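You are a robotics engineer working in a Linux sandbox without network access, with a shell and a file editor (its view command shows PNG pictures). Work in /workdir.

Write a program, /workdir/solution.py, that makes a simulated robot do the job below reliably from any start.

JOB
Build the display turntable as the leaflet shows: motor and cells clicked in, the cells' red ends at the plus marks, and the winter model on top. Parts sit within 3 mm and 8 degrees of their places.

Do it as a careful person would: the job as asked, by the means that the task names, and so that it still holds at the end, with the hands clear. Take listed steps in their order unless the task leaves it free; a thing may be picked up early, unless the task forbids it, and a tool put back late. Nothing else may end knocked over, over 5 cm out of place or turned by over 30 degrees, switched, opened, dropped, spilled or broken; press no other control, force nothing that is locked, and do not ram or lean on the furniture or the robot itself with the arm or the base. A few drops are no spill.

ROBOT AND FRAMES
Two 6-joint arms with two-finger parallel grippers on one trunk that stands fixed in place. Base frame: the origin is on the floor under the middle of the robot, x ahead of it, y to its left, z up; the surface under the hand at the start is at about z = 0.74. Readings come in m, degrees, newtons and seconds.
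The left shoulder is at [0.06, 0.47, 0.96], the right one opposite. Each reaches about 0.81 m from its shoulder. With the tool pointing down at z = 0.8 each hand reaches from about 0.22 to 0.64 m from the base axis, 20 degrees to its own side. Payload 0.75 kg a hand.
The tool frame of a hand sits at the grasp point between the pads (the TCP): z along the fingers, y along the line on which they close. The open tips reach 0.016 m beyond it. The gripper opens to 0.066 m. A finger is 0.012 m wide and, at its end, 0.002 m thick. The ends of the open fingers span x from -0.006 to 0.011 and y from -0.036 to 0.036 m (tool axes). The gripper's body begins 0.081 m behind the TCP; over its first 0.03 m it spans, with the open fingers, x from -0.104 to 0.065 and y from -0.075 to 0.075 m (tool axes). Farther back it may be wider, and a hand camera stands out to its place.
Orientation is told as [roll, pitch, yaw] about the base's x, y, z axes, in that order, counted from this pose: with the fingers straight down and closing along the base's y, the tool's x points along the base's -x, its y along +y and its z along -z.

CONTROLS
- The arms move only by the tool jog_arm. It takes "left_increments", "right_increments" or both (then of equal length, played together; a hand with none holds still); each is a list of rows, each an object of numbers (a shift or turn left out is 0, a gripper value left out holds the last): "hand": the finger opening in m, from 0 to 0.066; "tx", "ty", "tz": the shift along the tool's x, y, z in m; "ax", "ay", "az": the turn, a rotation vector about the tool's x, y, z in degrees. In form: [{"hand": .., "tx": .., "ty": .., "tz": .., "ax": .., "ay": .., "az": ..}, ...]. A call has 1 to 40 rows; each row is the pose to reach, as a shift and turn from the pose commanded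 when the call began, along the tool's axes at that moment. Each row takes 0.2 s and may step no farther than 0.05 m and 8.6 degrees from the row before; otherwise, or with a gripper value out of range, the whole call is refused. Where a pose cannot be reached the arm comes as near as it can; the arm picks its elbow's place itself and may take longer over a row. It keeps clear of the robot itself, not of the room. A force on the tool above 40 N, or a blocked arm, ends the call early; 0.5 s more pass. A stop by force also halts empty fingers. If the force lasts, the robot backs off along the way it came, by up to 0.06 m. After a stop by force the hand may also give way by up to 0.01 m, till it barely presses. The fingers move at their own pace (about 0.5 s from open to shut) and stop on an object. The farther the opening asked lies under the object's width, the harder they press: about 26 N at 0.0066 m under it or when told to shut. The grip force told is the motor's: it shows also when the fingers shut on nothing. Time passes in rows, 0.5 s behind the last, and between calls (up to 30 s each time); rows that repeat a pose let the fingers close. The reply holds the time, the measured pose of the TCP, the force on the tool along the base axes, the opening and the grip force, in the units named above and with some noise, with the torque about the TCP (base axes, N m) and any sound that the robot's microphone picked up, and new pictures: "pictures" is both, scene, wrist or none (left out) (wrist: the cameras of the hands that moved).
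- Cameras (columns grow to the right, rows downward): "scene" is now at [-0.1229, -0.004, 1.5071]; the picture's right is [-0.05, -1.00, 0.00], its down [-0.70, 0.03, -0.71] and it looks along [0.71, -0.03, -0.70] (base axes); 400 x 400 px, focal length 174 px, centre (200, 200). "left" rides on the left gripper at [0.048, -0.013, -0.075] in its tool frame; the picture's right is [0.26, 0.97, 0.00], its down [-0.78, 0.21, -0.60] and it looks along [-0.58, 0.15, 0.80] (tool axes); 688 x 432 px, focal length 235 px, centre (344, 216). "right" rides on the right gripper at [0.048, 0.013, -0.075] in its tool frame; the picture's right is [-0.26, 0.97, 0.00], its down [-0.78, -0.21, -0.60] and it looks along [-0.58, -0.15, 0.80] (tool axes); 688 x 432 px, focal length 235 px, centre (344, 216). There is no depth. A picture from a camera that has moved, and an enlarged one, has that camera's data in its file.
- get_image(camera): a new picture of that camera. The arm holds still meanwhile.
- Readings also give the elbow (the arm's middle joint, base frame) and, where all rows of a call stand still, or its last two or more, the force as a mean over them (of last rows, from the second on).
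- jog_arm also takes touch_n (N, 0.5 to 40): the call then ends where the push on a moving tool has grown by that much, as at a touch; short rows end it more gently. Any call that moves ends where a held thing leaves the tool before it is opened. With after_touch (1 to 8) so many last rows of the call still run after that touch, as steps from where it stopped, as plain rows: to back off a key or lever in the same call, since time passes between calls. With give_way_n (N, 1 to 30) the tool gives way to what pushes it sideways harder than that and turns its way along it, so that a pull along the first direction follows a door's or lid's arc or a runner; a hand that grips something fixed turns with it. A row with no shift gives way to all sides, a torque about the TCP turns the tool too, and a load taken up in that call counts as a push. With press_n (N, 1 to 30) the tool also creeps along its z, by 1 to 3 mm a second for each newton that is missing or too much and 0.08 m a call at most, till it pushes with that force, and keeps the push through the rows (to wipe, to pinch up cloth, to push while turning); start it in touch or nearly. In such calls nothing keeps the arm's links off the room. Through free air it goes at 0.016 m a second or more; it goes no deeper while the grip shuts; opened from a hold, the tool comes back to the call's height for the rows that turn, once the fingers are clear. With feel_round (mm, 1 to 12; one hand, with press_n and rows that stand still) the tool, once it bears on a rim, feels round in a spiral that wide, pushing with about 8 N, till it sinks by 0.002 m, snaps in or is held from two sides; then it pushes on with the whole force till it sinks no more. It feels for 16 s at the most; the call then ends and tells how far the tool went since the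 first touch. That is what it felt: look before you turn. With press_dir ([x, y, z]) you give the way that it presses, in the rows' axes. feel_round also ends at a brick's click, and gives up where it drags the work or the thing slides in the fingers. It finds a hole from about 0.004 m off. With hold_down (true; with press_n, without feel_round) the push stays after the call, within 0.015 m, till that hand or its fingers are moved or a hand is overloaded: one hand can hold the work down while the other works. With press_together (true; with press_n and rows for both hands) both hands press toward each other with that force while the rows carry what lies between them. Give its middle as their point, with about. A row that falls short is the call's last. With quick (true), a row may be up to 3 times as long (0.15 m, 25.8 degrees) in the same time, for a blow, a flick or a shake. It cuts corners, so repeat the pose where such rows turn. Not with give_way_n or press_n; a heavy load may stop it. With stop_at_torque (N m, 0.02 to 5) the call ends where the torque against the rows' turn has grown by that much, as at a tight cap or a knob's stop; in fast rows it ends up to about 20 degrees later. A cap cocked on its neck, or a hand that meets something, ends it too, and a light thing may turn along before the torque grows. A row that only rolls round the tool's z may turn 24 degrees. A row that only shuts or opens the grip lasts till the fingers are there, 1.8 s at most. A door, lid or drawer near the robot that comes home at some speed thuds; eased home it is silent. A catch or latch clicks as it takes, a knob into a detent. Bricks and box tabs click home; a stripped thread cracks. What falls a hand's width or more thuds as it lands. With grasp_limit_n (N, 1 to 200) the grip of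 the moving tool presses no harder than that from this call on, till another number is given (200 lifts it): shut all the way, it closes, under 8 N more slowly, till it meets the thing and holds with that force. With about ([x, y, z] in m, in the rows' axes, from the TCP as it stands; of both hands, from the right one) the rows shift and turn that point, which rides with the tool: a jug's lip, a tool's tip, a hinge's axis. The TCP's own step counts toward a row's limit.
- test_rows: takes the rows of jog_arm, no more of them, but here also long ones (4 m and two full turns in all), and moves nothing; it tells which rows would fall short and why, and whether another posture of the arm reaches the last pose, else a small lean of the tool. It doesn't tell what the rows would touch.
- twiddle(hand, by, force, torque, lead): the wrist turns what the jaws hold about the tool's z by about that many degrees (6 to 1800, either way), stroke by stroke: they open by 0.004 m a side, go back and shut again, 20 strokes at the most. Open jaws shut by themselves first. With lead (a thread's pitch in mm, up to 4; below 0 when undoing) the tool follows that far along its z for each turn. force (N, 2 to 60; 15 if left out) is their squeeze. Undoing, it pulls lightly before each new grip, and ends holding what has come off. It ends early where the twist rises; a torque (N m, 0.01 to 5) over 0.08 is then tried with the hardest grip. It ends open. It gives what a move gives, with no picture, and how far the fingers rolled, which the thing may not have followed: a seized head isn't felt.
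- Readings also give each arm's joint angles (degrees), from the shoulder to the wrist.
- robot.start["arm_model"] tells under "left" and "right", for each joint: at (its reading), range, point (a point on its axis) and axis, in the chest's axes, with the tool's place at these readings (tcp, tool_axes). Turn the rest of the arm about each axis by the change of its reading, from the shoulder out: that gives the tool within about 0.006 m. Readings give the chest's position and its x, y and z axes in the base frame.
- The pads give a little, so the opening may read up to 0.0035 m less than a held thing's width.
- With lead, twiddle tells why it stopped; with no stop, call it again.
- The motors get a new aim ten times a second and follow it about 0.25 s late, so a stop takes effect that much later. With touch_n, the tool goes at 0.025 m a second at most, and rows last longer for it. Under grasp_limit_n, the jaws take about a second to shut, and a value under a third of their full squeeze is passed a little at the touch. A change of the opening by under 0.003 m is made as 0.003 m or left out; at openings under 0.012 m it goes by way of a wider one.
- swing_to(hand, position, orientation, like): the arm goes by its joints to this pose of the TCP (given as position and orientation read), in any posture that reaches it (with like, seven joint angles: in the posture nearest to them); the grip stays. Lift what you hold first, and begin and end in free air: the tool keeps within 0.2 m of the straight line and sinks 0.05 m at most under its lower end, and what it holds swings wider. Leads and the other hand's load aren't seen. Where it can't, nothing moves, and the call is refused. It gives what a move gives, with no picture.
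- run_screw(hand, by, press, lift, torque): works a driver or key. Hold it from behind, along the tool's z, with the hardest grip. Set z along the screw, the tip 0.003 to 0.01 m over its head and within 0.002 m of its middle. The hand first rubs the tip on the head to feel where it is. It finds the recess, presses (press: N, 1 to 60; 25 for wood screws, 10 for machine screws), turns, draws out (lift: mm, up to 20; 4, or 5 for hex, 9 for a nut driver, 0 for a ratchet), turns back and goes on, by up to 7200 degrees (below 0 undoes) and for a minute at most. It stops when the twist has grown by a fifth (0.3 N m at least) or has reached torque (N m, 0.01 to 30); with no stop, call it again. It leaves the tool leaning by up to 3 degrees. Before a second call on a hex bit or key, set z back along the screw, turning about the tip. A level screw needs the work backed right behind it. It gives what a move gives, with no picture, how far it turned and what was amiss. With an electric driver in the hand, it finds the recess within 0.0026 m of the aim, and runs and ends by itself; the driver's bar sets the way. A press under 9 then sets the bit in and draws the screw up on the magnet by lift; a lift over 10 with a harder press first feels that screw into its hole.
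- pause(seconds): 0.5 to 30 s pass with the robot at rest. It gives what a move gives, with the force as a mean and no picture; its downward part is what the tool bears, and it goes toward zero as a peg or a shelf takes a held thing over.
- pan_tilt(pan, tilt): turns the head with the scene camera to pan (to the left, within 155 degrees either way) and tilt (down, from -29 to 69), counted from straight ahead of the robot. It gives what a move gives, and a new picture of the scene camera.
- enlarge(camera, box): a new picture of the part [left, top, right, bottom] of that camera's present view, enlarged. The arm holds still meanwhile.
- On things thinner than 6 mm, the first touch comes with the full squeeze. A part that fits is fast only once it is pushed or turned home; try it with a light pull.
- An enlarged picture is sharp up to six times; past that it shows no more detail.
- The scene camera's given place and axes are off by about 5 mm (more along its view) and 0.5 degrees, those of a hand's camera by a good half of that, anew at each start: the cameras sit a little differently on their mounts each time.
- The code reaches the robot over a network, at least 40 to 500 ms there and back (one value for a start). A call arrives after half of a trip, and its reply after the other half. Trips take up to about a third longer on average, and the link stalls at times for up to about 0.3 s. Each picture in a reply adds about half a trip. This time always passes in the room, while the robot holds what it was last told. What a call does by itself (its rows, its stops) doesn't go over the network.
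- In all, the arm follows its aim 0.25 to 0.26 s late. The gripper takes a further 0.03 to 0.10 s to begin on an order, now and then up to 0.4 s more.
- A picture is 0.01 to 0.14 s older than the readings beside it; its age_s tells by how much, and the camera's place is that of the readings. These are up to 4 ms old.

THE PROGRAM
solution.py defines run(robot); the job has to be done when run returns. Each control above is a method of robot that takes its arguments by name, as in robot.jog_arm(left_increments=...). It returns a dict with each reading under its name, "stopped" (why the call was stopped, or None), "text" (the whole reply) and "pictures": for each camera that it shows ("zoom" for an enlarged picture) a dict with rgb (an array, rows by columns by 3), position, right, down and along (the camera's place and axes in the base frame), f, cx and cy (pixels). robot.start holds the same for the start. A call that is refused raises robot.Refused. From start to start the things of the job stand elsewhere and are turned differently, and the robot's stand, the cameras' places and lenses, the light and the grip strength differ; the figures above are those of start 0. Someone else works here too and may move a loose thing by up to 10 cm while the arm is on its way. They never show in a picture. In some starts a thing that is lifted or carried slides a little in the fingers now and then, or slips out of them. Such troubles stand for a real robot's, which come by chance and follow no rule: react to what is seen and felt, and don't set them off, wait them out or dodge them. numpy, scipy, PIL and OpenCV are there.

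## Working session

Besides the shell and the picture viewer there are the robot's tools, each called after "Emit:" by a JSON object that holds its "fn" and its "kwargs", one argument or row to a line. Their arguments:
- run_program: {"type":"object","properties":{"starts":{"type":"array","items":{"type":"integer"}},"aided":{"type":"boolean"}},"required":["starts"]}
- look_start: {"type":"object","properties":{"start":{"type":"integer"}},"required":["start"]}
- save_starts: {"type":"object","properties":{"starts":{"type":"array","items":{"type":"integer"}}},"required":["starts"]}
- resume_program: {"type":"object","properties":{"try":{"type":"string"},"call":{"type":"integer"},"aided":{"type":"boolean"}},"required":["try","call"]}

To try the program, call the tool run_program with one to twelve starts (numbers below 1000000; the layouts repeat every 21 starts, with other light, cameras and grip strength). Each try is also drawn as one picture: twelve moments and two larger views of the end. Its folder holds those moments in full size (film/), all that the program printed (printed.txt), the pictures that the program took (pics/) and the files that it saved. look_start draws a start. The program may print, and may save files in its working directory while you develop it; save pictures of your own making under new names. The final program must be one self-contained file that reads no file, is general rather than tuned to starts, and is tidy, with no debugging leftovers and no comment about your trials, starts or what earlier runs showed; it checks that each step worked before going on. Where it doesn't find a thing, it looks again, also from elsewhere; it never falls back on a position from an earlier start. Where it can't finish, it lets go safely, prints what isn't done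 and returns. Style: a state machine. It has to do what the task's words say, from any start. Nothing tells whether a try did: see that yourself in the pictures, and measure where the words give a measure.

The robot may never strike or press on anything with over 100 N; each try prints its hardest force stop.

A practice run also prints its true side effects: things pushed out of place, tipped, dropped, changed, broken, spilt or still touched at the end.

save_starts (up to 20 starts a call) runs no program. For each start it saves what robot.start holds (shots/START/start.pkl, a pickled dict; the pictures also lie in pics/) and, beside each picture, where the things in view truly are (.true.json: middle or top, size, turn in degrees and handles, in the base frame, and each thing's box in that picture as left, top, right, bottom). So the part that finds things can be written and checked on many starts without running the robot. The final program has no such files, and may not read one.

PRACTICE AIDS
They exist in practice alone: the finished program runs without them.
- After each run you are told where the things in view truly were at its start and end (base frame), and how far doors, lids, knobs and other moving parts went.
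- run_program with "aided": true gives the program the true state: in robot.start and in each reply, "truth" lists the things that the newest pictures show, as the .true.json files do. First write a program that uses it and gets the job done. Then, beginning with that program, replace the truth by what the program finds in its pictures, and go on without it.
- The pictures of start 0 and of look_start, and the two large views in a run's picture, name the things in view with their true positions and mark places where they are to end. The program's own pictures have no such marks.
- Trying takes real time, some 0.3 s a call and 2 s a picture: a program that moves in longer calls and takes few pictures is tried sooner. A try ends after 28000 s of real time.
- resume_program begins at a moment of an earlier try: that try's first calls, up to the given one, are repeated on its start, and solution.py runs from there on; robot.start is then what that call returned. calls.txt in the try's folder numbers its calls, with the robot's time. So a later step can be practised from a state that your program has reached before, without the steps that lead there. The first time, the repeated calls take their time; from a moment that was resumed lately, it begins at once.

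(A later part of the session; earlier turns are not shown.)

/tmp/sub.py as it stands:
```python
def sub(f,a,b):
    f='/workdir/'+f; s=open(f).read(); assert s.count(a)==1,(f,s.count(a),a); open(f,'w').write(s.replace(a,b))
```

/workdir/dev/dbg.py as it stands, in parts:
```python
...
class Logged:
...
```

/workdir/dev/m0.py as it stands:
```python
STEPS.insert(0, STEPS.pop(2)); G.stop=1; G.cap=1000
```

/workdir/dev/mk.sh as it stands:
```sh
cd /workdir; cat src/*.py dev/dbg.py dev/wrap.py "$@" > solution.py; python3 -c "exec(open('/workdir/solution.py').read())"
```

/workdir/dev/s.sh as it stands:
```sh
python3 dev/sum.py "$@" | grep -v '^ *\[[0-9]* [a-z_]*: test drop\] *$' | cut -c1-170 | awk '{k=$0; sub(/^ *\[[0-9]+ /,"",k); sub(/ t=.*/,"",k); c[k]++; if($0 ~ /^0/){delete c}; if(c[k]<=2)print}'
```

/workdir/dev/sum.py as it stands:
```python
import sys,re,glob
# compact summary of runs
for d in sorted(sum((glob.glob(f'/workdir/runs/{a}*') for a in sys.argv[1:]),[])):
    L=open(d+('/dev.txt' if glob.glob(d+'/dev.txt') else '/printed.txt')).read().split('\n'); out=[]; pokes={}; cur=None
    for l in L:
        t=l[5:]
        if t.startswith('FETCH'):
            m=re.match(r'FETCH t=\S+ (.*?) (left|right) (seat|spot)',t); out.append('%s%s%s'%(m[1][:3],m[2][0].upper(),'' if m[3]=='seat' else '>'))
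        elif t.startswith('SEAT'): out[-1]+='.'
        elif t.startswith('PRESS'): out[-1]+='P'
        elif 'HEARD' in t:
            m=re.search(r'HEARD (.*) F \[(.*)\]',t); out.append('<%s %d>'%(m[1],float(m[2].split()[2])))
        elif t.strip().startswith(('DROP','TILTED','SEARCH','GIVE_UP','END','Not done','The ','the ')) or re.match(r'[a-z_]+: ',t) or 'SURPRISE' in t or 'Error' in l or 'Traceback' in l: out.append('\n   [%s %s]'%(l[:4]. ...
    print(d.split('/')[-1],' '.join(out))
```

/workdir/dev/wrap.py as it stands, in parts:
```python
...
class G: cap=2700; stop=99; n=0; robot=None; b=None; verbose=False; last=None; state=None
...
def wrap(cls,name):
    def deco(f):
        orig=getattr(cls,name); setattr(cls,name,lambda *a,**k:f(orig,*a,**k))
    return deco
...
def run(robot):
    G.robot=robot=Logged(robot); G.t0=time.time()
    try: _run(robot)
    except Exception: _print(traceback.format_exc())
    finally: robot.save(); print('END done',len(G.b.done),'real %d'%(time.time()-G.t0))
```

Emit:
{"fn": "resume_program", "kwargs": {
  "try": "026_start303",
  "call": 159,
  "aided": true
}}

```text
start 303: the program crashed; ended at 225 s after 0 calls; force stops 0; side effects: none; picture: runs/027_start303/film.png
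truly, at the start (base frame, m): turntable base middle [0.574, -0.04, 0.768], turned -91.0 degrees; small gear middle [0.411, -0.062, 0.746], turned -25.0 degrees; large gear middle [0.658, 0.12, 0.746], turned -146.0 degrees; orange roller middle [0.544, 0.127, 0.749], turned 27.0 degrees; orange roller middle [0.478, 0.165, 0.749], turned -165.0 degrees; orange roller middle [0.443, 0.051, 0.749], turned 84.0 degrees; turntable platter middle [0.566, -0.266, 0.758], turned -168.0 degrees; mounted winter model middle [0.422, -0.463, 0.766], turned -26.0 degrees; small motor middle [0.332, 0.001, 0.752], turned 61.0 degrees; green cell middle [0.456, 0.211, 0.747], turned 5.0 degrees; green cell middle [0.336, 0.064, 0.747], turned -30.0 degrees; cell rest middle [0.496, 0.285, 0.745], turned -90.0 degrees; roller rest middle [0.606, 0.285, 0.744], turned -90.0 degrees
truly, at the end (base frame, m): turntable base middle [0.574, -0.04, 0.768], turned -91.0 degrees; small gear middle [0.262, -0.088, 0.746], turned -11.0 degrees; large gear middle [0.658, 0.12, 0.746], turned -146.0 degrees; orange roller middle [0.544, 0.127, 0.749], turned 27.0 degrees; orange roller middle [0.478, 0.165, 0.749], turned -165.0 degrees; orange roller middle [0.422, 0.16, 0.749], turned 136.0 degrees; turntable platter middle [0.566, -0.266, 0.758], turned -168.0 degrees; mounted winter model middle [0.422, -0.463, 0.766], turned -26.0 degrees; small motor middle [0.27, 0.079, 0.752], turned 49.0 degrees; green cell middle [0.456, 0.211, 0.747], turned 5.0 degrees; green cell middle [0.351, 0.215, 0.747], turned -44.0 degrees; model fuel can middle [0.291, 0.62, 0.751], turned -75.0 degrees; model tool chest middle [0.221, 0.69, 0.748], turned -80.0 degrees; turret shell middle [0.306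, 0.708, 0.752], turned -84.0 degrees; model aerial middle [0.466, 0.63, 0.776], turned -90.0 degrees; cell rest middle [0.496, 0.285, 0.745], turned -90.0 degrees
Traceback (most recent call last):
  File "solution.py", line 2264, in run
    try: _run(robot)
         ~~~~^^^^^^^
  File "solution.py", line 2127, in run
    builder = Builder(robot)
  File "solution.py", line 1511, in __init__
    self.left, self.right = self.arms = [Arm(robot, side) for side in ('left', 'right')]
                                         ~~~^^^^^^^^^^^^^
  File "solution.py", line 644, in __init__
    self.nominal_mount = inverse(read_pose(start, side)) @ camera_pose(start['pictures'][side])
                                                                       ~~~~~~~~~~~~~~~~~^^^^^^
KeyError: 'left'

Traceback (most recent call last):
  File "solution.py", line 2266, in run
    finally: robot.save(); print('END done',len(G.b.done),'real %d'%(time.time()-G.t0))
                                                ^^^^^^^^
AttributeError: 'NoneType' object has no attribute 'done'
```

Emit:
{"fn": "resume_program", "kwargs": {
  "try": "026_start306",
  "call": 106,
  "aided": true
}}

```text
start 306: the program crashed; ended at 245 s after 0 calls; force stops 0; side effects: none; picture: runs/028_start306/film.png
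truly, at the start (base frame, m): turntable base middle [0.384, -0.024, 0.768], turned -129.0 degrees; small gear middle [0.56, -0.015, 0.746], turned 26.0 degrees; large gear middle [0.75, 0.394, 0.746], turned -27.0 degrees; orange roller middle [0.565, 0.037, 0.749], turned -135.0 degrees; orange roller middle [0.629, 0.45, 0.749], turned 99.0 degrees; orange roller middle [0.68, 0.239, 0.749], turned -29.0 degrees; turntable platter middle [0.518, -0.267, 0.758], turned -88.0 degrees; mounted winter model middle [0.532, -0.442, 0.766], turned -60.0 degrees; small motor middle [0.409, 0.145, 0.752], turned 22.0 degrees; cell rest middle [0.496, 0.285, 0.745], turned -90.0 degrees; roller rest middle [0.606, 0.285, 0.744], turned -90.0 degrees; model fuel can middle [0.291, 0.62, 0.751], turned -75.0 degrees; model aerial middle [0.466, 0.63, 0.776], turned -90.0 degrees; model fuel can middle [0.221, 0.62, 0.751], turned -105.0 degrees
truly, at the end (base frame, m): turntable base middle [0.339, 0.036, 0.768], turned -125.0 degrees; small gear middle [0.56, -0.015, 0.746], turned 26.0 degrees; large gear middle [0.75, 0.394, 0.746], turned -27.0 degrees; orange roller middle [0.629, 0.45, 0.749], turned 99.0 degrees; orange roller middle [0.68, 0.239, 0.749], turned -29.0 degrees; turntable platter middle [0.518, -0.267, 0.758], turned -88.0 degrees; mounted winter model middle [0.532, -0.442, 0.766], turned -60.0 degrees; small motor middle [0.37, 0.171, 0.752], turned 72.0 degrees; model fuel can middle [0.291, 0.62, 0.751], turned -75.0 degrees; model fuel can middle [0.221, 0.62, 0.751], turned -105.0 degrees; model tool chest middle [0.221, 0.69, 0.748], turned -80.0 degrees; turret shell middle [0.306, 0.708, 0.752], turned -84.0 degrees; model aerial middle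 [0.466, 0.63, 0.776], turned -90.0 degrees; cell rest middle [0.496, 0.285, 0.745], turned -90.0 degrees; model gun middle [0.388, 0.787, 0.746], turned -87.0 degrees
Traceback (most recent call last):
  File "solution.py", line 2264, in run
    try: _run(robot)
         ~~~~^^^^^^^
  File "solution.py", line 2127, in run
    builder = Builder(robot)
  File "solution.py", line 1511, in __init__
    self.left, self.right = self.arms = [Arm(robot, side) for side in ('left', 'right')]
                                         ~~~^^^^^^^^^^^^^
  File "solution.py", line 644, in __init__
    self.nominal_mount = inverse(read_pose(start, side)) @ camera_pose(start['pictures'][side])
                                                                       ~~~~~~~~~~~~~~~~~^^^^^^
KeyError: 'left'

Traceback (most recent call last):
  File "solution.py", line 2266, in run
    finally: robot.save(); print('END done',len(G.b.done),'real %d'%(time.time()-G.t0))
                                                ^^^^^^^^
AttributeError: 'NoneType' object has no attribute 'done'
```

Emit:
{"fn": "resume_program", "kwargs": {
  "try": "026_start305",
  "call": 111,
  "aided": true
}}

```text
start 305: the program crashed; ended at 215 s after 0 calls; force stops 0; side effects: none; picture: runs/029_start305/film.png
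truly, at the start (base frame, m): turntable base middle [0.388, -0.035, 0.768], turned -178.0 degrees; small gear middle [0.565, 0.391, 0.746], turned -43.0 degrees; large gear middle [0.603, 0.113, 0.746], turned -93.0 degrees; orange roller middle [0.723, 0.268, 0.749], turned -85.0 degrees; orange roller middle [0.629, 0.036, 0.749], turned 85.0 degrees; turntable platter middle [0.481, -0.272, 0.758], turned 8.0 degrees; mounted winter model middle [0.532, -0.466, 0.766], turned 38.0 degrees; small motor middle [0.493, 0.179, 0.752], turned -148.0 degrees; green cell middle [0.412, 0.345, 0.747], turned -144.0 degrees; green cell middle [0.347, 0.184, 0.747], turned -21.0 degrees; cell rest middle [0.496, 0.285, 0.745], turned -90.0 degrees; roller rest middle [0.606, 0.285, 0.744], turned -90.0 degrees
truly, at the end (base frame, m): turntable base middle [0.345, 0.035, 0.768], turned -177.0 degrees; small gear middle [0.565, 0.391, 0.746], turned -43.0 degrees; large gear middle [0.603, 0.113, 0.746], turned -93.0 degrees; orange roller middle [0.723, 0.268, 0.749], turned -85.0 degrees; turntable platter middle [0.481, -0.272, 0.758], turned 8.0 degrees; mounted winter model middle [0.532, -0.466, 0.766], turned 38.0 degrees; small motor middle [0.39, 0.018, 0.76], turned -143.0 degrees; green cell middle [0.412, 0.345, 0.747], turned -144.0 degrees; green cell middle [0.347, 0.184, 0.747], turned -21.0 degrees; model fuel can middle [0.291, 0.62, 0.751], turned -75.0 degrees; model tool chest middle [0.221, 0.69, 0.748], turned -80.0 degrees; turret shell middle [0.306, 0.708, 0.752], turned -84.0 degrees; model aerial middle [0.466, 0.63, 0.776], turned -90.0 degrees; cell rest middle [0.496, 0.285, 0.745], turned -90.0 degrees; model gun middle [0.388, 0.787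, 0.746], turned -87.0 degrees
Traceback (most recent call last):
  File "solution.py", line 2264, in run
    try: _run(robot)
         ~~~~^^^^^^^
  File "solution.py", line 2127, in run
    builder = Builder(robot)
  File "solution.py", line 1511, in __init__
    self.left, self.right = self.arms = [Arm(robot, side) for side in ('left', 'right')]
                                         ~~~^^^^^^^^^^^^^
  File "solution.py", line 644, in __init__
    self.nominal_mount = inverse(read_pose(start, side)) @ camera_pose(start['pictures'][side])
                                                                       ~~~~~~~~~~~~~~~~~^^^^^^
KeyError: 'left'

Traceback (most recent call last):
  File "solution.py", line 2266, in run
    finally: robot.save(); print('END done',len(G.b.done),'real %d'%(time.time()-G.t0))
                                                ^^^^^^^^
AttributeError: 'NoneType' object has no attribute 'done'
```

```bash
cd /workdir; python3 - <<'E'
exec(open('/tmp/sub.py').read())
sub('dev/wrap.py',"    G.robot=robot=Logged(robot); G.t0=time.time()\n","""    G.robot=robot=Logged(robot); G.t0=time.time()
    if 'left' not in robot.start['pictures']:
        robot.start=dict(robot.start,pictures={c:robot.get_image(camera=c)['pictures'][c] for c in ('left','right','scene')})
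""")
E
sh dev/mk.sh dev/m0.py; rm -rf runs/02[789]*
```

```text
(no output)
```

Emit:
{"fn": "resume_program", "kwargs": {
  "try": "026_start303",
  "call": 159,
  "aided": true
}}

```text
start 303: the program ran to its end; ended at 475 s after 136 calls; force stops 0; side effects: none; picture: runs/030_start303/film.png
truly, at the start (base frame, m): turntable base middle [0.574, -0.04, 0.768], turned -91.0 degrees; small gear middle [0.411, -0.062, 0.746], turned -25.0 degrees; large gear middle [0.658, 0.12, 0.746], turned -146.0 degrees; orange roller middle [0.544, 0.127, 0.749], turned 27.0 degrees; orange roller middle [0.478, 0.165, 0.749], turned -165.0 degrees; orange roller middle [0.443, 0.051, 0.749], turned 84.0 degrees; turntable platter middle [0.566, -0.266, 0.758], turned -168.0 degrees; mounted winter model middle [0.422, -0.463, 0.766], turned -26.0 degrees; small motor middle [0.332, 0.001, 0.752], turned 61.0 degrees; green cell middle [0.456, 0.211, 0.747], turned 5.0 degrees; green cell middle [0.336, 0.064, 0.747], turned -30.0 degrees; cell rest middle [0.496, 0.285, 0.745], turned -90.0 degrees; roller rest middle [0.606, 0.285, 0.744], turned -90.0 degrees
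truly, at the end (base frame, m): turntable base middle [0.335, 0.04, 0.768], turned -115.0 degrees; small gear middle [0.262, -0.088, 0.746], turned -11.0 degrees; large gear middle [0.658, 0.12, 0.746], turned -146.0 degrees; turntable platter middle [0.566, -0.266, 0.758], turned -168.0 degrees; mounted winter model middle [0.422, -0.463, 0.766], turned -26.0 degrees; small motor middle [0.391, 0.078, 0.76], turned -150.0 degrees; model tool chest middle [0.221, 0.69, 0.748], turned -80.0 degrees; turret shell middle [0.306, 0.708, 0.752], turned -84.0 degrees; cell rest middle [0.496, 0.285, 0.745], turned -90.0 degrees; model gun middle [0.388, 0.787, 0.746], turned -87.0 degrees
```

Emit:
{"fn": "resume_program", "kwargs": {
  "try": "026_start306",
  "call": 106,
  "aided": true
}}

```text
start 306: the program ran to its end; ended at 511 s after 132 calls; force stops 0; side effects: none; picture: runs/031_start306/film.png
truly, at the start (base frame, m): turntable base middle [0.384, -0.024, 0.768], turned -129.0 degrees; small gear middle [0.56, -0.015, 0.746], turned 26.0 degrees; large gear middle [0.75, 0.394, 0.746], turned -27.0 degrees; orange roller middle [0.565, 0.037, 0.749], turned -135.0 degrees; orange roller middle [0.629, 0.45, 0.749], turned 99.0 degrees; orange roller middle [0.68, 0.239, 0.749], turned -29.0 degrees; turntable platter middle [0.518, -0.267, 0.758], turned -88.0 degrees; mounted winter model middle [0.532, -0.442, 0.766], turned -60.0 degrees; small motor middle [0.409, 0.145, 0.752], turned 22.0 degrees; cell rest middle [0.496, 0.285, 0.745], turned -90.0 degrees; roller rest middle [0.606, 0.285, 0.744], turned -90.0 degrees; model fuel can middle [0.291, 0.62, 0.751], turned -75.0 degrees; model aerial middle [0.466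, 0.63, 0.776], turned -90.0 degrees; model fuel can middle [0.221, 0.62, 0.751], turned -105.0 degrees
truly, at the end (base frame, m): turntable base middle [0.339, 0.036, 0.768], turned -125.0 degrees; small gear middle [0.56, -0.015, 0.746], turned 26.0 degrees; large gear middle [0.75, 0.394, 0.746], turned -27.0 degrees; orange roller middle [0.68, 0.239, 0.749], turned -29.0 degrees; turntable platter middle [0.518, -0.267, 0.758], turned -88.0 degrees; mounted winter model middle [0.532, -0.442, 0.766], turned -60.0 degrees; small motor middle [0.4, 0.062, 0.76], turned -42.0 degrees; green cell middle [0.584, 0.174, 0.747], turned 57.0 degrees; green cell middle [0.53, 0.159, 0.747], turned 120.0 degrees; model tool chest middle [0.221, 0.69, 0.748], turned -80.0 degrees; turret shell middle [0.306, 0.708, 0.752], turned -84.0 degrees; cell rest middle [0.496, 0.285, 0.745], turned -90.0 degrees; model gun middle [0.388, 0.787, 0.746], turned -87.0 degrees
```

Emit:
{"fn": "resume_program", "kwargs": {
  "try": "026_start305",
  "call": 111,
  "aided": true
}}

```text
start 305: the program ran to its end; ended at 620 s after 196 calls; force stops 0; side effects: none; picture: runs/032_start305/film.png
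truly, at the start (base frame, m): turntable base middle [0.388, -0.035, 0.768], turned -178.0 degrees; small gear middle [0.565, 0.391, 0.746], turned -43.0 degrees; large gear middle [0.603, 0.113, 0.746], turned -93.0 degrees; orange roller middle [0.723, 0.268, 0.749], turned -85.0 degrees; orange roller middle [0.629, 0.036, 0.749], turned 85.0 degrees; turntable platter middle [0.481, -0.272, 0.758], turned 8.0 degrees; mounted winter model middle [0.532, -0.466, 0.766], turned 38.0 degrees; small motor middle [0.493, 0.179, 0.752], turned -148.0 degrees; green cell middle [0.412, 0.345, 0.747], turned -144.0 degrees; green cell middle [0.347, 0.184, 0.747], turned -21.0 degrees; cell rest middle [0.496, 0.285, 0.745], turned -90.0 degrees; roller rest middle [0.606, 0.285, 0.744], turned -90.0 degrees
truly, at the end (base frame, m): turntable base middle [0.344, 0.034, 0.768], turned -178.0 degrees; small gear middle [0.565, 0.391, 0.746], turned -43.0 degrees; large gear middle [0.603, 0.113, 0.746], turned -93.0 degrees; turntable platter middle [0.481, -0.272, 0.758], turned 8.0 degrees; mounted winter model middle [0.532, -0.466, 0.766], turned 38.0 degrees; small motor middle [0.389, 0.022, 0.76], turned -136.0 degrees; green cell middle [0.412, 0.345, 0.747], turned -144.0 degrees; green cell middle [0.347, 0.184, 0.747], turned -21.0 degrees; model fuel can middle [0.291, 0.62, 0.751], turned -75.0 degrees; model tool chest middle [0.221, 0.69, 0.748], turned -80.0 degrees; turret shell middle [0.306, 0.708, 0.752], turned -84.0 degrees; cell rest middle [0.496, 0.285, 0.745], turned -90.0 degrees; model gun middle [0.388, 0.787, 0.746], turned -87.0 degrees
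```

```bash
cd /workdir; sh dev/s.sh 030 031 032; grep -h 'motor' runs/030*/dev.txt | cut -c1-170
```

```text
030_start303 motL> basR> motL. <snap 20> 
   [135 END by cap] 
   [136 END done 1 real 201]
031_start306 motL> motL> motL. <snap 19> 
   [131 END by cap] 
   [132 END done 1 real 217]
032_start305 motL> 
   [41 choose: the motor cannot be taken where it lies] 
   [51 SEARCH t=314/107] 
   [55 choose: the motor cannot be taken where it lies] motL> 
   [67 choose: the motor cannot be taken where it lies] motL> 
   [145 grasp: the motor is not in the fingers] 
   [160 choose: the motor cannot be taken where it lies] 
   [196 GIVE_UP t=559/484] 
   [196 Not done: motor, cell, cell, large gear, small gear, roller, roller, roller, platter, model] 
   [196 END done 0 real 484]
  12     platter 1.00 model 0.94 large gear 0.93 cell 0.98 cell 0.95 roller 0.94 roller 0.88 roller 0.86 small gear 0.89 motor 0.98
  40 FETCH t=303/66 motor left spot [0.28 0.19 0.74] cost 13.3 pitch -64 [259.4 82.3 752.2 | 30.0 86.3 -30.0]
  42     loose motor 0.30 0.31 0.34 0.70 0.70 0.73 mm[0.39 3.51 0.00] deg[0.0 0.0 -0.9] z 12.0 tilt 90
  44     loose motor 0.35 0.35 0.34 0.68 0.70 0.75 mm[0.70 -0.53 0.00] deg[0.0 0.0 -0.2] z 12.0 tilt 90
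 103 FETCH t=435/166 motor left seat cost 3.3 pitch 8 [284.7 188.7 744.6 | -34.4 4.5 161.7]
 105     loose motor 0.60 0.60 0.64 0.64 0.64 0.60 mm[-2.74 0.06 -3.65] deg[6.2 23.2 0.0] z -0.0 tilt 0
 110     loose motor 0.62 0.58 0.57 mm[-0.57 0.46 -0.00] deg[0.0 0.0 0.0] z -0.0 tilt 0
 123     held motor 0.62 0.62 0.32 0.63 0.60 0.65 0.30 0.19 0.69 0.40 mm[-1.11 0.07 2.24] deg[0.1 0.5 -0.0] gap 22.4
 124 SEAT t=459/187 motor 0 [0. 0. 0.] [ 49.  45.  74.   2.  63. -64.]
```

```bash
cd /workdir; sh dev/mk.sh
```

```text
(no output)
```

Emit:
{"fn": "run_program", "kwargs": {
  "starts": [399,400,401,402,403,404,405,406,407,408,409,411],
  "aided": true
}}

```text
start 399: the program ran to its end; ended at 812 s after 557 calls; force stops 0; side effects: none; picture: runs/033_start399/film.png
truly, at the start (base frame, m): turntable base middle [0.557, 0.032, 0.768], turned -91.0 degrees; small gear middle [0.569, 0.177, 0.746], turned 102.0 degrees; large gear middle [0.676, 0.297, 0.746], turned -86.0 degrees; orange roller middle [0.42, 0.108, 0.749], turned 151.0 degrees; turntable platter middle [0.447, -0.248, 0.758], turned 16.0 degrees; mounted winter model middle [0.46, -0.432, 0.766], turned -118.0 degrees; small motor middle [0.377, 0.027, 0.752], turned -135.0 degrees; green cell middle [0.459, 0.186, 0.747], turned -166.0 degrees; green cell middle [0.36, 0.119, 0.747], turned 4.0 degrees; cell rest middle [0.496, 0.285, 0.745], turned -90.0 degrees; roller rest middle [0.606, 0.285, 0.744], turned -90.0 degrees
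truly, at the end (base frame, m): turntable base middle [0.337, 0.042, 0.768], turned -37.0 degrees; large gear middle [0.337, 0.043, 0.772], turned -171.0 degrees; orange roller middle [0.366, -0.023, 0.775], turned 113.0 degrees; turntable platter middle [0.338, 0.044, 0.784], turned 129.0 degrees; mounted winter model middle [0.329, 0.032, 0.813], turned -38.0 degrees; green cell middle [0.301, -0.005, 0.758], turned -36.0 degrees; green cell middle [0.319, 0.019, 0.757], turned -37.0 degrees; model fuel can middle [0.291, 0.62, 0.751], turned -75.0 degrees; model tool chest middle [0.221, 0.69, 0.748], turned -80.0 degrees; turret shell middle [0.306, 0.708, 0.752], turned -84.0 degrees; cell rest middle [0.496, 0.285, 0.745], turned -90.0 degrees

start 400: the program ran to its end; ended at 1181 s after 613 calls; force stops 0; side effects: none; picture: runs/033_start400/film.png
truly, at the start (base frame, m): turntable base middle [0.551, -0.082, 0.768], turned -16.0 degrees; small gear middle [0.374, 0.084, 0.746], turned 125.0 degrees; large gear middle [0.64, 0.153, 0.746], turned -20.0 degrees; orange roller middle [0.345, 0.253, 0.749], turned 35.0 degrees; orange roller middle [0.699, 0.432, 0.749], turned 78.0 degrees; orange roller middle [0.489, 0.16, 0.749], turned 101.0 degrees; turntable platter middle [0.581, -0.308, 0.758], turned 179.0 degrees; mounted winter model middle [0.582, -0.489, 0.766], turned 11.0 degrees; small motor middle [0.46, 0.066, 0.752], turned -93.0 degrees; green cell middle [0.463, 0.222, 0.751], turned 18.0 degrees; green cell middle [0.354, 0.159, 0.747], turned -46.0 degrees; cell rest middle [0.507, 0.255, 0.745], turned -81.0 degrees; turntable leaflet middle [0.798, -0.132, 0.873], turned -88.0 degrees
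truly, at the end (base frame, m): turntable base middle [0.345, 0.026, 0.768], turned -43.0 degrees; large gear middle [0.346, 0.026, 0.772], turned 176.0 degrees; orange roller middle [0.367, -0.043, 0.775], turned 107.0 degrees; turntable platter middle [0.346, 0.027, 0.784], turned -145.0 degrees; mounted winter model middle [0.335, 0.017, 0.813], turned -44.0 degrees; green cell middle [0.305, -0.017, 0.757], turned -43.0 degrees; green cell middle [0.325, 0.005, 0.757], turned -43.0 degrees; model tool chest middle [0.221, 0.69, 0.748], turned -80.0 degrees; turret shell middle [0.306, 0.708, 0.752], turned -84.0 degrees; model gun middle [0.388, 0.787, 0.746], turned -87.0 degrees; cell rest middle [0.507, 0.254, 0.745], turned -81.0 degrees

start 401: the program ran to its end; ended at 891 s after 554 calls; force stops 0; side effects: none; picture: runs/033_start401/film.png
truly, at the start (base frame, m): turntable base middle [0.481, -0.016, 0.768], turned -87.0 degrees; small gear middle [0.633, -0.052, 0.746], turned -156.0 degrees; large gear middle [0.642, 0.138, 0.746], turned -73.0 degrees; turntable platter middle [0.581, -0.259, 0.758], turned -69.0 degrees; mounted winter model middle [0.377, -0.504, 0.766], turned -89.0 degrees; small motor middle [0.499, 0.133, 0.752], turned 76.0 degrees; green cell middle [0.558, 0.306, 0.747], turned -134.0 degrees; green cell middle [0.401, 0.139, 0.747], turned -31.0 degrees; turret shell middle [0.306, 0.708, 0.752], turned -84.0 degrees; model tool chest middle [0.221, 0.69, 0.748], turned -80.0 degrees; model fuel can middle [0.291, 0.62, 0.751], turned -75.0 degrees; model gun middle [0.388, 0.787, 0.746], turned -87.0 degrees; armoured car chassis middle [0.351, 1.03, 0.772], turned -90.0 degrees
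truly, at the end (base frame, m): turntable base middle [0.337, 0.031, 0.768], turned -98.0 degrees; large gear middle [0.338, 0.031, 0.772], turned 9.0 degrees; orange roller middle [0.294, -0.026, 0.775], turned -128.0 degrees; turntable platter middle [0.338, 0.032, 0.784], turned -30.0 degrees; mounted winter model middle [0.323, 0.034, 0.813], turned -99.0 degrees; green cell middle [0.279, 0.039, 0.757], turned -98.0 degrees; green cell middle [0.308, 0.035, 0.757], turned -99.0 degrees; model fuel can middle [0.291, 0.62, 0.751], turned -75.0 degrees; model tool chest middle [0.221, 0.69, 0.748], turned -80.0 degrees; turret shell middle [0.306, 0.708, 0.752], turned -84.0 degrees; cell rest middle [0.497, 0.318, 0.745], turned -105.0 degrees; model gun middle [0.388, 0.787, 0.746], turned -87.0 degrees

start 402: the program ran to its end; ended at 832 s after 603 calls; force stops 0; side effects: none; picture: runs/033_start402/film.png
truly, at the start (base frame, m): turntable base middle [0.591, -0.004, 0.768], turned -4.0 degrees; small gear middle [0.467, -0.144, 0.746], turned -119.0 degrees; large gear middle [0.42, 0.001, 0.746], turned -15.0 degrees; orange roller middle [0.736, 0.324, 0.749], turned 124.0 degrees; turntable platter middle [0.418, -0.292, 0.758], turned 174.0 degrees; mounted winter model middle [0.605, -0.353, 0.766], turned 9.0 degrees; small motor middle [0.379, 0.131, 0.752], turned 122.0 degrees; green cell middle [0.387, 0.384, 0.747], turned 8.0 degrees; turret shell middle [0.306, 0.708, 0.752], turned -84.0 degrees; model tool chest middle [0.221, 0.69, 0.748], turned -80.0 degrees; model gun middle [0.388, 0.787, 0.746], turned -87.0 degrees; model fuel can middle [0.291, 0.62, 0.751], turned -75.0 degrees; model aerial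 middle [0.466, 0.63, 0.776], turned -90.0 degrees; armoured car chassis middle [0.351, 1.03, 0.772], turned -90.0 degrees
truly, at the end (base frame, m): turntable base middle [0.341, 0.042, 0.768], turned -78.0 degrees; large gear middle [0.342, 0.042, 0.772], turned 72.0 degrees; orange roller middle [0.32, -0.026, 0.775], turned -108.0 degrees; turntable platter middle [0.343, 0.043, 0.784], turned -70.0 degrees; mounted winter model middle [0.327, 0.04, 0.813], turned -79.0 degrees; green cell middle [0.284, 0.03, 0.757], turned -78.0 degrees; green cell middle [0.313, 0.036, 0.757], turned -78.0 degrees; model tool chest middle [0.221, 0.69, 0.748], turned -80.0 degrees; turret shell middle [0.306, 0.708, 0.752], turned -84.0 degrees; cell rest middle [0.496, 0.285, 0.745], turned -90.0 degrees

start 403: the program ran to its end; ended at 739 s after 493 calls; force stops 0; side effects: none; picture: runs/033_start403/film.png
truly, at the start (base frame, m): turntable base middle [0.468, -0.015, 0.768], turned -93.0 degrees; small gear middle [0.308, 0.149, 0.746], turned 175.0 degrees; large gear middle [0.569, 0.156, 0.746], turned -113.0 degrees; orange roller middle [0.527, 0.37, 0.749], turned -109.0 degrees; orange roller middle [0.554, 0.302, 0.749], turned -84.0 degrees; orange roller middle [0.681, 0.179, 0.749], turned -161.0 degrees; turntable platter middle [0.577, -0.265, 0.758], turned 166.0 degrees; mounted winter model middle [0.371, -0.353, 0.766], turned 89.0 degrees; small motor middle [0.433, 0.154, 0.752], turned -20.0 degrees; green cell middle [0.442, 0.292, 0.75], turned -4.0 degrees; green cell middle [0.475, 0.207, 0.747], turned -146.0 degrees; cell rest middle [0.496, 0.285, 0.745], turned -90.0 degrees; roller rest middle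 [0.606, 0.285, 0.744], turned -90.0 degrees
truly, at the end (base frame, m): turntable base middle [0.331, 0.037, 0.768], turned -94.0 degrees; large gear middle [0.332, 0.037, 0.772], turned -130.0 degrees; orange roller middle [0.292, -0.022, 0.775], turned -124.0 degrees; turntable platter middle [0.332, 0.037, 0.784], turned -153.0 degrees; mounted winter model middle [0.317, 0.038, 0.813], turned -95.0 degrees; green cell middle [0.302, 0.039, 0.758], turned -94.0 degrees; green cell middle [0.272, 0.041, 0.757], turned -94.0 degrees; model fuel can middle [0.291, 0.62, 0.751], turned -75.0 degrees; model tool chest middle [0.221, 0.69, 0.748], turned -80.0 degrees; turret shell middle [0.306, 0.708, 0.752], turned -84.0 degrees; cell rest middle [0.496, 0.285, 0.745], turned -90.0 degrees; model gun middle [0.388, 0.787, 0.746], turned -87.0 degrees

start 404: the program ran to its end; ended at 1081 s after 619 calls; force stops 0; side effects: none; picture: runs/033_start404/film.png
truly, at the start (base frame, m): turntable base middle [0.59, -0.032, 0.768], turned 99.0 degrees; small gear middle [0.727, 0.234, 0.746], turned 118.0 degrees; large gear middle [0.443, 0.406, 0.746], turned -104.0 degrees; orange roller middle [0.472, 0.369, 0.749], turned 49.0 degrees; orange roller middle [0.533, 0.132, 0.749], turned -127.0 degrees; orange roller middle [0.705, 0.384, 0.749], turned -154.0 degrees; turntable platter middle [0.546, -0.261, 0.758], turned -84.0 degrees; mounted winter model middle [0.58, -0.44, 0.766], turned 61.0 degrees; small motor middle [0.439, 0.122, 0.752], turned -35.0 degrees; green cell middle [0.535, 0.233, 0.753], turned 176.0 degrees; green cell middle [0.411, 0.234, 0.747], turned -64.0 degrees; cell rest middle [0.51, 0.234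, 0.745], turned -90.0 degrees
truly, at the end (base frame, m): turntable base middle [0.341, 0.03, 0.768], turned 101.0 degrees; small gear middle [0.312, -0.009, 0.772], turned 144.0 degrees; large gear middle [0.339, 0.03, 0.772], turned -143.0 degrees; orange roller middle [0.268, 0.017, 0.775], turned 10.0 degrees; orange roller middle [0.387, -0.025, 0.775], turned 130.0 degrees; orange roller middle [0.363, 0.098, 0.775], turned -109.0 degrees; turntable platter middle [0.339, 0.03, 0.784], turned -44.0 degrees; mounted winter model middle [0.355, 0.034, 0.813], turned 100.0 degrees; small motor middle [0.317, -0.032, 0.76], turned -70.0 degrees; green cell middle [0.398, 0.041, 0.757], turned 100.0 degrees; green cell middle [0.369, 0.035, 0.757], turned 100.0 degrees; model tool chest middle [0.221, 0.69, 0.748], turned -80.0 degrees; turret shell middle [0.306, 0.708, 0.752], turned -84.0 degrees; model gun middle [0.388, 0.787, 0.746], turned -87.0 degrees

start 405: the program ran to its end; ended at 934 s after 598 calls; force stops 0; side effects: none; picture: runs/033_start405/film.png
truly, at the start (base frame, m): turntable base middle [0.495, -0.035, 0.768], turned -88.0 degrees; small gear middle [0.711, 0.28, 0.746], turned -90.0 degrees; large gear middle [0.386, 0.278, 0.746], turned 85.0 degrees; orange roller middle [0.662, 0.351, 0.749], turned 121.0 degrees; orange roller middle [0.393, 0.174, 0.749], turned -127.0 degrees; orange roller middle [0.621, 0.176, 0.749], turned -35.0 degrees; turntable platter middle [0.392, -0.28, 0.758], turned -177.0 degrees; mounted winter model middle [0.624, -0.405, 0.766], turned -106.0 degrees; small motor middle [0.543, 0.139, 0.752], turned -166.0 degrees; green cell middle [0.54, 0.295, 0.752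], turned -170.0 degrees; green cell middle [0.509, 0.208, 0.747], turned 173.0 degrees; cell rest middle [0.501, 0.305, 0.745], turned -96.0 degrees; roller rest middle [0.606, 0.285, 0.744], turned -90.0 degrees
truly, at the end (base frame, m): turntable base middle [0.324, 0.031, 0.768], turned -103.0 degrees; large gear middle [0.326, 0.031, 0.772], turned 53.0 degrees; orange roller middle [0.277, -0.023, 0.775], turned -133.0 degrees; turntable platter middle [0.326, 0.031, 0.784], turned -144.0 degrees; mounted winter model middle [0.311, 0.035, 0.813], turned -103.0 degrees; green cell middle [0.267, 0.043, 0.757], turned -103.0 degrees; green cell middle [0.296, 0.037, 0.757], turned -103.0 degrees; model fuel can middle [0.291, 0.62, 0.751], turned -75.0 degrees; model tool chest middle [0.221, 0.69, 0.748], turned -80.0 degrees; turret shell middle [0.306, 0.708, 0.752], turned -84.0 degrees; cell rest middle [0.501, 0.305, 0.745], turned -96.0 degrees; model gun middle [0.388, 0.787, 0.746], turned -87.0 degrees

start 406: the program ran to its end; ended at 781 s after 524 calls; force stops 0; side effects: none; picture: runs/033_start406/film.png
truly, at the start (base frame, m): turntable base middle [0.375, -0.073, 0.768], turned 96.0 degrees; small gear middle [0.512, -0.105, 0.746], turned -170.0 degrees; large gear middle [0.659, 0.179, 0.746], turned 0.0 degrees; orange roller middle [0.544, -0.047, 0.749], turned 174.0 degrees; orange roller middle [0.434, 0.162, 0.749], turned -68.0 degrees; turntable platter middle [0.59, -0.264, 0.758], turned -178.0 degrees; mounted winter model middle [0.567, -0.473, 0.766], turned 3.0 degrees; green cell middle [0.398, 0.402, 0.747], turned -147.0 degrees; green cell middle [0.443, 0.277, 0.747], turned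 -105.0 degrees; cell rest middle [0.511, 0.291, 0.745], turned -76.0 degrees; roller rest middle [0.606, 0.285, 0.744], turned -90.0 degrees
truly, at the end (base frame, m): turntable base middle [0.327, 0.03, 0.768], turned 91.0 degrees; small gear middle [0.293, -0.004, 0.772], turned -143.0 degrees; large gear middle [0.326, 0.03, 0.772], turned 44.0 degrees; orange roller middle [0.362, 0.093, 0.775], turned -119.0 degrees; orange roller middle [0.363, -0.032, 0.775], turned -59.0 degrees; turntable platter middle [0.326, 0.031, 0.784], turned -133.0 degrees; mounted winter model middle [0.341, 0.031, 0.813], turned 90.0 degrees; small motor middle [0.293, -0.027, 0.76], turned -126.0 degrees; green cell middle [0.386, 0.031, 0.757], turned 90.0 degrees; green cell middle [0.356, 0.031, 0.757], turned 91.0 degrees; model tool chest middle [0.221, 0.69, 0.748], turned -80.0 degrees; turret shell middle [0.306, 0.708, 0.752], turned -84.0 degrees; cell rest middle [0.511, 0.291, 0.745], turned -76.0 degrees

start 407: the program ran to its end; ended at 740 s after 517 calls; force stops 0; side effects: none; picture: runs/033_start407/film.png
truly, at the start (base frame, m): turntable base middle [0.545, -0.035, 0.768], turned -174.0 degrees; small gear middle [0.463, 0.206, 0.746], turned -141.0 degrees; large gear middle [0.63, 0.136, 0.746], turned 149.0 degrees; orange roller middle [0.733, 0.31, 0.749], turned -149.0 degrees; orange roller middle [0.529, 0.1, 0.749], turned 165.0 degrees; orange roller middle [0.657, 0.412, 0.749], turned 57.0 degrees; turntable platter middle [0.528, -0.269, 0.758], turned -16.0 degrees; mounted winter model middle [0.593, -0.45, 0.766], turned 76.0 degrees; small motor middle [0.472, 0.109, 0.752], turned 1.0 degrees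; green cell middle [0.599, 0.431, 0.747], turned -131.0 degrees; green cell middle [0.396, 0.232, 0.747], turned -31.0 degrees; cell rest middle [0.546, 0.285, 0.745], turned -90.0 degrees
truly, at the end (base frame, m): turntable base middle [0.334, 0.037, 0.768], turned 176.0 degrees; small gear middle [0.365, 0.001, 0.772], turned -143.0 degrees; large gear middle [0.334, 0.036, 0.772], turned -126.0 degrees; orange roller middle [0.275, 0.077, 0.775], turned -34.0 degrees; orange roller middle [0.329, -0.036, 0.775], turned 85.0 degrees; orange roller middle [0.399, 0.067, 0.775], turned 25.0 degrees; turntable platter middle [0.335, 0.037, 0.784], turned 10.0 degrees; mounted winter model middle [0.336, 0.052, 0.813], turned 175.0 degrees; small motor middle [0.389, -0.001, 0.76], turned 11.0 degrees; green cell middle [0.337, 0.066, 0.757], turned 176.0 degrees; green cell middle [0.339, 0.096, 0.757], turned 175.0 degrees; model fuel can middle [0.271, 0.62, 0.751], turned -105.0 degrees; model fuel can middle [0.341, 0.62, 0.751], turned -75.0 degrees; model tool chest middle [0.271, 0.69, 0.748], turned -80.0 degrees; turret shell middle [0.356, 0.708, 0.752], turned -84.0 degrees; model aerial middle [0.516, 0.63, 0.776], turned -90.0 degrees

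start 408: the program ran to its end; ended at 913 s after 586 calls; force stops 0; side effects: none; picture: runs/033_start408/film.png
truly, at the start (base frame, m): turntable base middle [0.574, -0.039, 0.768], turned -91.0 degrees; small gear middle [0.411, -0.062, 0.746], turned -25.0 degrees; large gear middle [0.658, 0.12, 0.746], turned -146.0 degrees; orange roller middle [0.543, 0.127, 0.749], turned 27.0 degrees; orange roller middle [0.478, 0.165, 0.749], turned -165.0 degrees; orange roller middle [0.443, 0.051, 0.749], turned 84.0 degrees; turntable platter middle [0.566, -0.266, 0.758], turned -168.0 degrees; mounted winter model middle [0.422, -0.463, 0.766], turned -26.0 degrees; small motor middle [0.332, 0.001, 0.752], turned 61.0 degrees; green cell middle [0.456, 0.211, 0.747], turned 5.0 degrees; green cell middle [0.336, 0.064, 0.747], turned -30.0 degrees; cell rest middle [0.496, 0.285, 0.745], turned -90.0 degrees; roller rest middle [0.606, 0.285, 0.744], turned -90.0 degrees
truly, at the end (base frame, m): turntable base middle [0.336, 0.037, 0.768], turned -117.0 degrees; large gear middle [0.337, 0.036, 0.772], turned -37.0 degrees; orange roller middle [0.278, -0.004, 0.775], turned 33.0 degrees; turntable platter middle [0.337, 0.037, 0.784], turned -135.0 degrees; mounted winter model middle [0.324, 0.044, 0.813], turned -117.0 degrees; green cell middle [0.311, 0.049, 0.757], turned -117.0 degrees; green cell middle [0.284, 0.063, 0.757], turned -116.0 degrees; model tool chest middle [0.221, 0.69, 0.748], turned -80.0 degrees; turret shell middle [0.306, 0.708, 0.752], turned -84.0 degrees; cell rest middle [0.496, 0.285, 0.745], turned -90.0 degrees; model gun middle [0.388, 0.787, 0.746], turned -87.0 degrees

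start 409: the program ran to its end; ended at 759 s after 510 calls; force stops 0; side effects: none; picture: runs/033_start409/film.png
truly, at the start (base frame, m): turntable base middle [0.567, -0.014, 0.768], turned -88.0 degrees; small gear middle [0.522, 0.137, 0.746], turned 101.0 degrees; large gear middle [0.286, -0.008, 0.746], turned 134.0 degrees; orange roller middle [0.58, 0.186, 0.749], turned 85.0 degrees; orange roller middle [0.387, 0.168, 0.749], turned -142.0 degrees; orange roller middle [0.573, 0.429, 0.749], turned -2.0 degrees; turntable platter middle [0.573, -0.261, 0.758], turned 1.0 degrees; mounted winter model middle [0.402, -0.394, 0.766], turned 146.0 degrees; small motor middle [0.315, 0.095, 0.752], turned -140.0 degrees; green cell middle [0.533, 0.353, 0.747], turned -64.0 degrees; green cell middle [0.32, 0.185, 0.747], turned -103.0 degrees; cell rest middle [0.496, 0.285, 0.745], turned -90.0 degrees; roller rest middle [0.606, 0.285, 0.744], turned -90.0 degrees
truly, at the end (base frame, m): turntable base middle [0.345, 0.04, 0.768], turned -137.0 degrees; small gear middle [0.393, 0.037, 0.772], turned 99.0 degrees; large gear middle [0.346, 0.039, 0.772], turned -138.0 degrees; orange roller middle [0.276, 0.024, 0.775], turned -167.0 degrees; orange roller middle [0.368, 0.108, 0.775], turned 73.0 degrees; orange roller middle [0.395, -0.014, 0.775], turned -47.0 degrees; turntable platter middle [0.346, 0.039, 0.784], turned 43.0 degrees; mounted winter model middle [0.336, 0.051, 0.813], turned -138.0 degrees; small motor middle [0.41, 0.053, 0.76], turned -83.0 degrees; green cell middle [0.305, 0.083, 0.757], turned -137.0 degrees; green cell middle [0.325, 0.061, 0.757], turned -137.0 degrees; model fuel can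 middle [0.291, 0.62, 0.751], turned -75.0 degrees; model fuel can middle [0.221, 0.62, 0.751], turned -105.0 degrees; model tool chest middle [0.221, 0.69, 0.748], turned -80.0 degrees; turret shell middle [0.306, 0.708, 0.752], turned -84.0 degrees; cell rest middle [0.496, 0.285, 0.745], turned -90.0 degrees

start 411: the program ran to its end; ended at 968 s after 559 calls; force stops 0; side effects: none; picture: runs/033_start411/film.png
truly, at the start (base frame, m): turntable base middle [0.384, -0.024, 0.768], turned -129.0 degrees; small gear middle [0.56, -0.015, 0.746], turned 26.0 degrees; large gear middle [0.75, 0.394, 0.746], turned -27.0 degrees; orange roller middle [0.565, 0.037, 0.749], turned -135.0 degrees; orange roller middle [0.629, 0.45, 0.749], turned 99.0 degrees; turntable platter middle [0.518, -0.267, 0.758], turned -88.0 degrees; mounted winter model middle [0.532, -0.442, 0.766], turned -60.0 degrees; green cell middle [0.584, 0.174, 0.747], turned 57.0 degrees; green cell middle [0.53, 0.159, 0.747], turned 120.0 degrees; cell rest middle [0.496, 0.285, 0.745], turned -90.0 degrees; roller rest middle [0.606, 0.285, 0.744], turned -90.0 degrees; model aerial middle [0.466, 0.63, 0.776], turned -90.0 degrees; model fuel can middle [0.291, 0.62, 0.751], turned -75.0 degrees
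truly, at the end (base frame, m): turntable base middle [0.329, 0.041, 0.768], turned -126.0 degrees; small gear middle [0.376, 0.048, 0.772], turned 81.0 degrees; large gear middle [0.33, 0.04, 0.772], turned 23.0 degrees; orange roller middle [0.264, 0.011, 0.775], turned 24.0 degrees; orange roller middle [0.387, -0.002, 0.775], turned -36.0 degrees; orange roller middle [0.337, 0.112, 0.775], turned 84.0 degrees; turntable platter middle [0.329, 0.041, 0.784], turned -49.0 degrees; mounted winter model middle [0.317, 0.049, 0.813], turned -127.0 degrees; small motor middle [0.39, 0.067, 0.76], turned 90.0 degrees; green cell middle [0.281, 0.076, 0.757], turned -125.0 degrees; green cell middle [0.305, 0.058, 0.757], turned -126.0 degrees; model tool chest middle [0.221, 0.69, 0.748], turned -80.0 degrees; turret shell middle [0.306, 0.708, 0.752], turned -84.0 degrees; cell rest middle [0.496, 0.285, 0.745], turned -90.0 degrees; model gun middle [0.388, 0.787, 0.746], turned -87.0 degrees
```

```bash
cd /workdir; sh dev/s.sh 033 2>&1 | head -150; wc -l src/*.py
```

```text
033_start399 celL> rolL> motL> basL> celL. <snap 13> celL 
   [199 fetch: the cell is not where it was seen] celL. <snap 4> motL. <snap 15> larL. smaL. rolL. rolL. rolL. plaR. modR. 
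   [557 END done 10 real 812]
033_start400 smaL> motL> basR> 
   [115 base right 0.96 360 mm[84.25 -7.11 -0.35] deg[0.1 -0.1 4.0] SURPRISE] basL> celL. <snap 14> celL. <snap 10> motL. <snap 20> larL> larL. smaL. rolL. rolL. rolL 
   [439 fetch: the roller is not where it was seen] rolL> rolL. plaR. modR. 
   [613 END done 10 real 1104]
033_start401 celL> basR> celL. <snap 12> celL. <snap 9> motL. <snap 19> larL> larL. smaR> smaR.. rolL. rolL. rolL. plaR. modR. 
   [554 END done 10 real 883]
033_start402 larL> 
   [41 fetch: the large gear is not where it was seen] larR> motL> basR> celL. <snap 15> celL. <snap 4> motL. <snap 17> larR. smaR. rolL. rolL> rolL. rolL> rolL. plaR. mo
   [603 END done 10 real 821]
033_start403 smaL> basR> celL. <snap 9> celL. <snap 9> motL. <snap 19> larL. smaL. rolL. rolL. rolL> rolL. plaR. modR. 
   [493 END done 10 real 752]
033_start404 motL> basR> 
   [103 base left 0.98 364 mm[12.70 -66.54 0.01] deg[-0.0 -0.0 0.3] SURPRISE] basR> celL. <snap 15> celL> celL. <snap 8> motL. <snap 15> larL.. smaL> smaL. rolL. rolL. ro
   [499 carry: the right arm did not arrive: stopped in row 5 (right hand): the held thing left the tool; the commande] plaR. modR. 
   [619 END done 10 real 1023]
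033_start405 basR> celL. <snap 9> celL celL> celL. <snap 13> motL..... <snap 18> larL... smaL> 
   [298 fetch: the small gear is not where it was seen] smaL> smaL. rolL. rolL.... rolL. plaR. modR. 
   [598 END done 10 real 966]
033_start406 basR> 
   [70 base right 0.95 579 mm[-25.90 -58.29 -0.09] deg[-0.0 -0.2 0.2] SURPRISE] basL> celL. <snap 8> celL. <snap 6> motL. <snap 16> larL> larL. smaR. rolL. rolL. rolR. pl
   [524 END done 10 real 788]
033_start407 motL> basR> celL. <snap 13> celL. <snap 13> motL. <snap 15> larL> larL. smaL. rolL. rolL. rolL> rolL. plaR. modR. 
   [517 END done 10 real 754]
033_start408 celL> rolL> smaR> motL> 
   [122 fetch: the motor is not where it was seen] motL> basR> celL. <snap 5> celL. <snap 9> motL. <snap 21> larL> larL. smaL. rolL.. rolL. rolL. plaR. modR. 
   [586 END done 10 real 885]
033_start409 larR> motL> basR> celL. <snap 7> celL. <snap 12> motL. <snap 20> larR. smaL. rolL. rolL.. rolL. plaR. modR. 
   [510 END done 10 real 764]
033_start411 basR> celL. <snap 17> celL. <snap 14> motL. <snap 19> larL> larL. smaR> smaR.. rolL... rolL. rolL> rolL. plaR. modR. 
   [559 END done 10 real 984]
   102 src/a_geometry.py
   158 src/b_shapes.py
   268 src/c_vision.py
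    84 src/c_vision2.py
   326 src/d_arm.py
   233 src/e_parts.py
   180 src/f_survey.py
   103 src/g_plan.py
   680 src/h_builder.py
  2134 total
```

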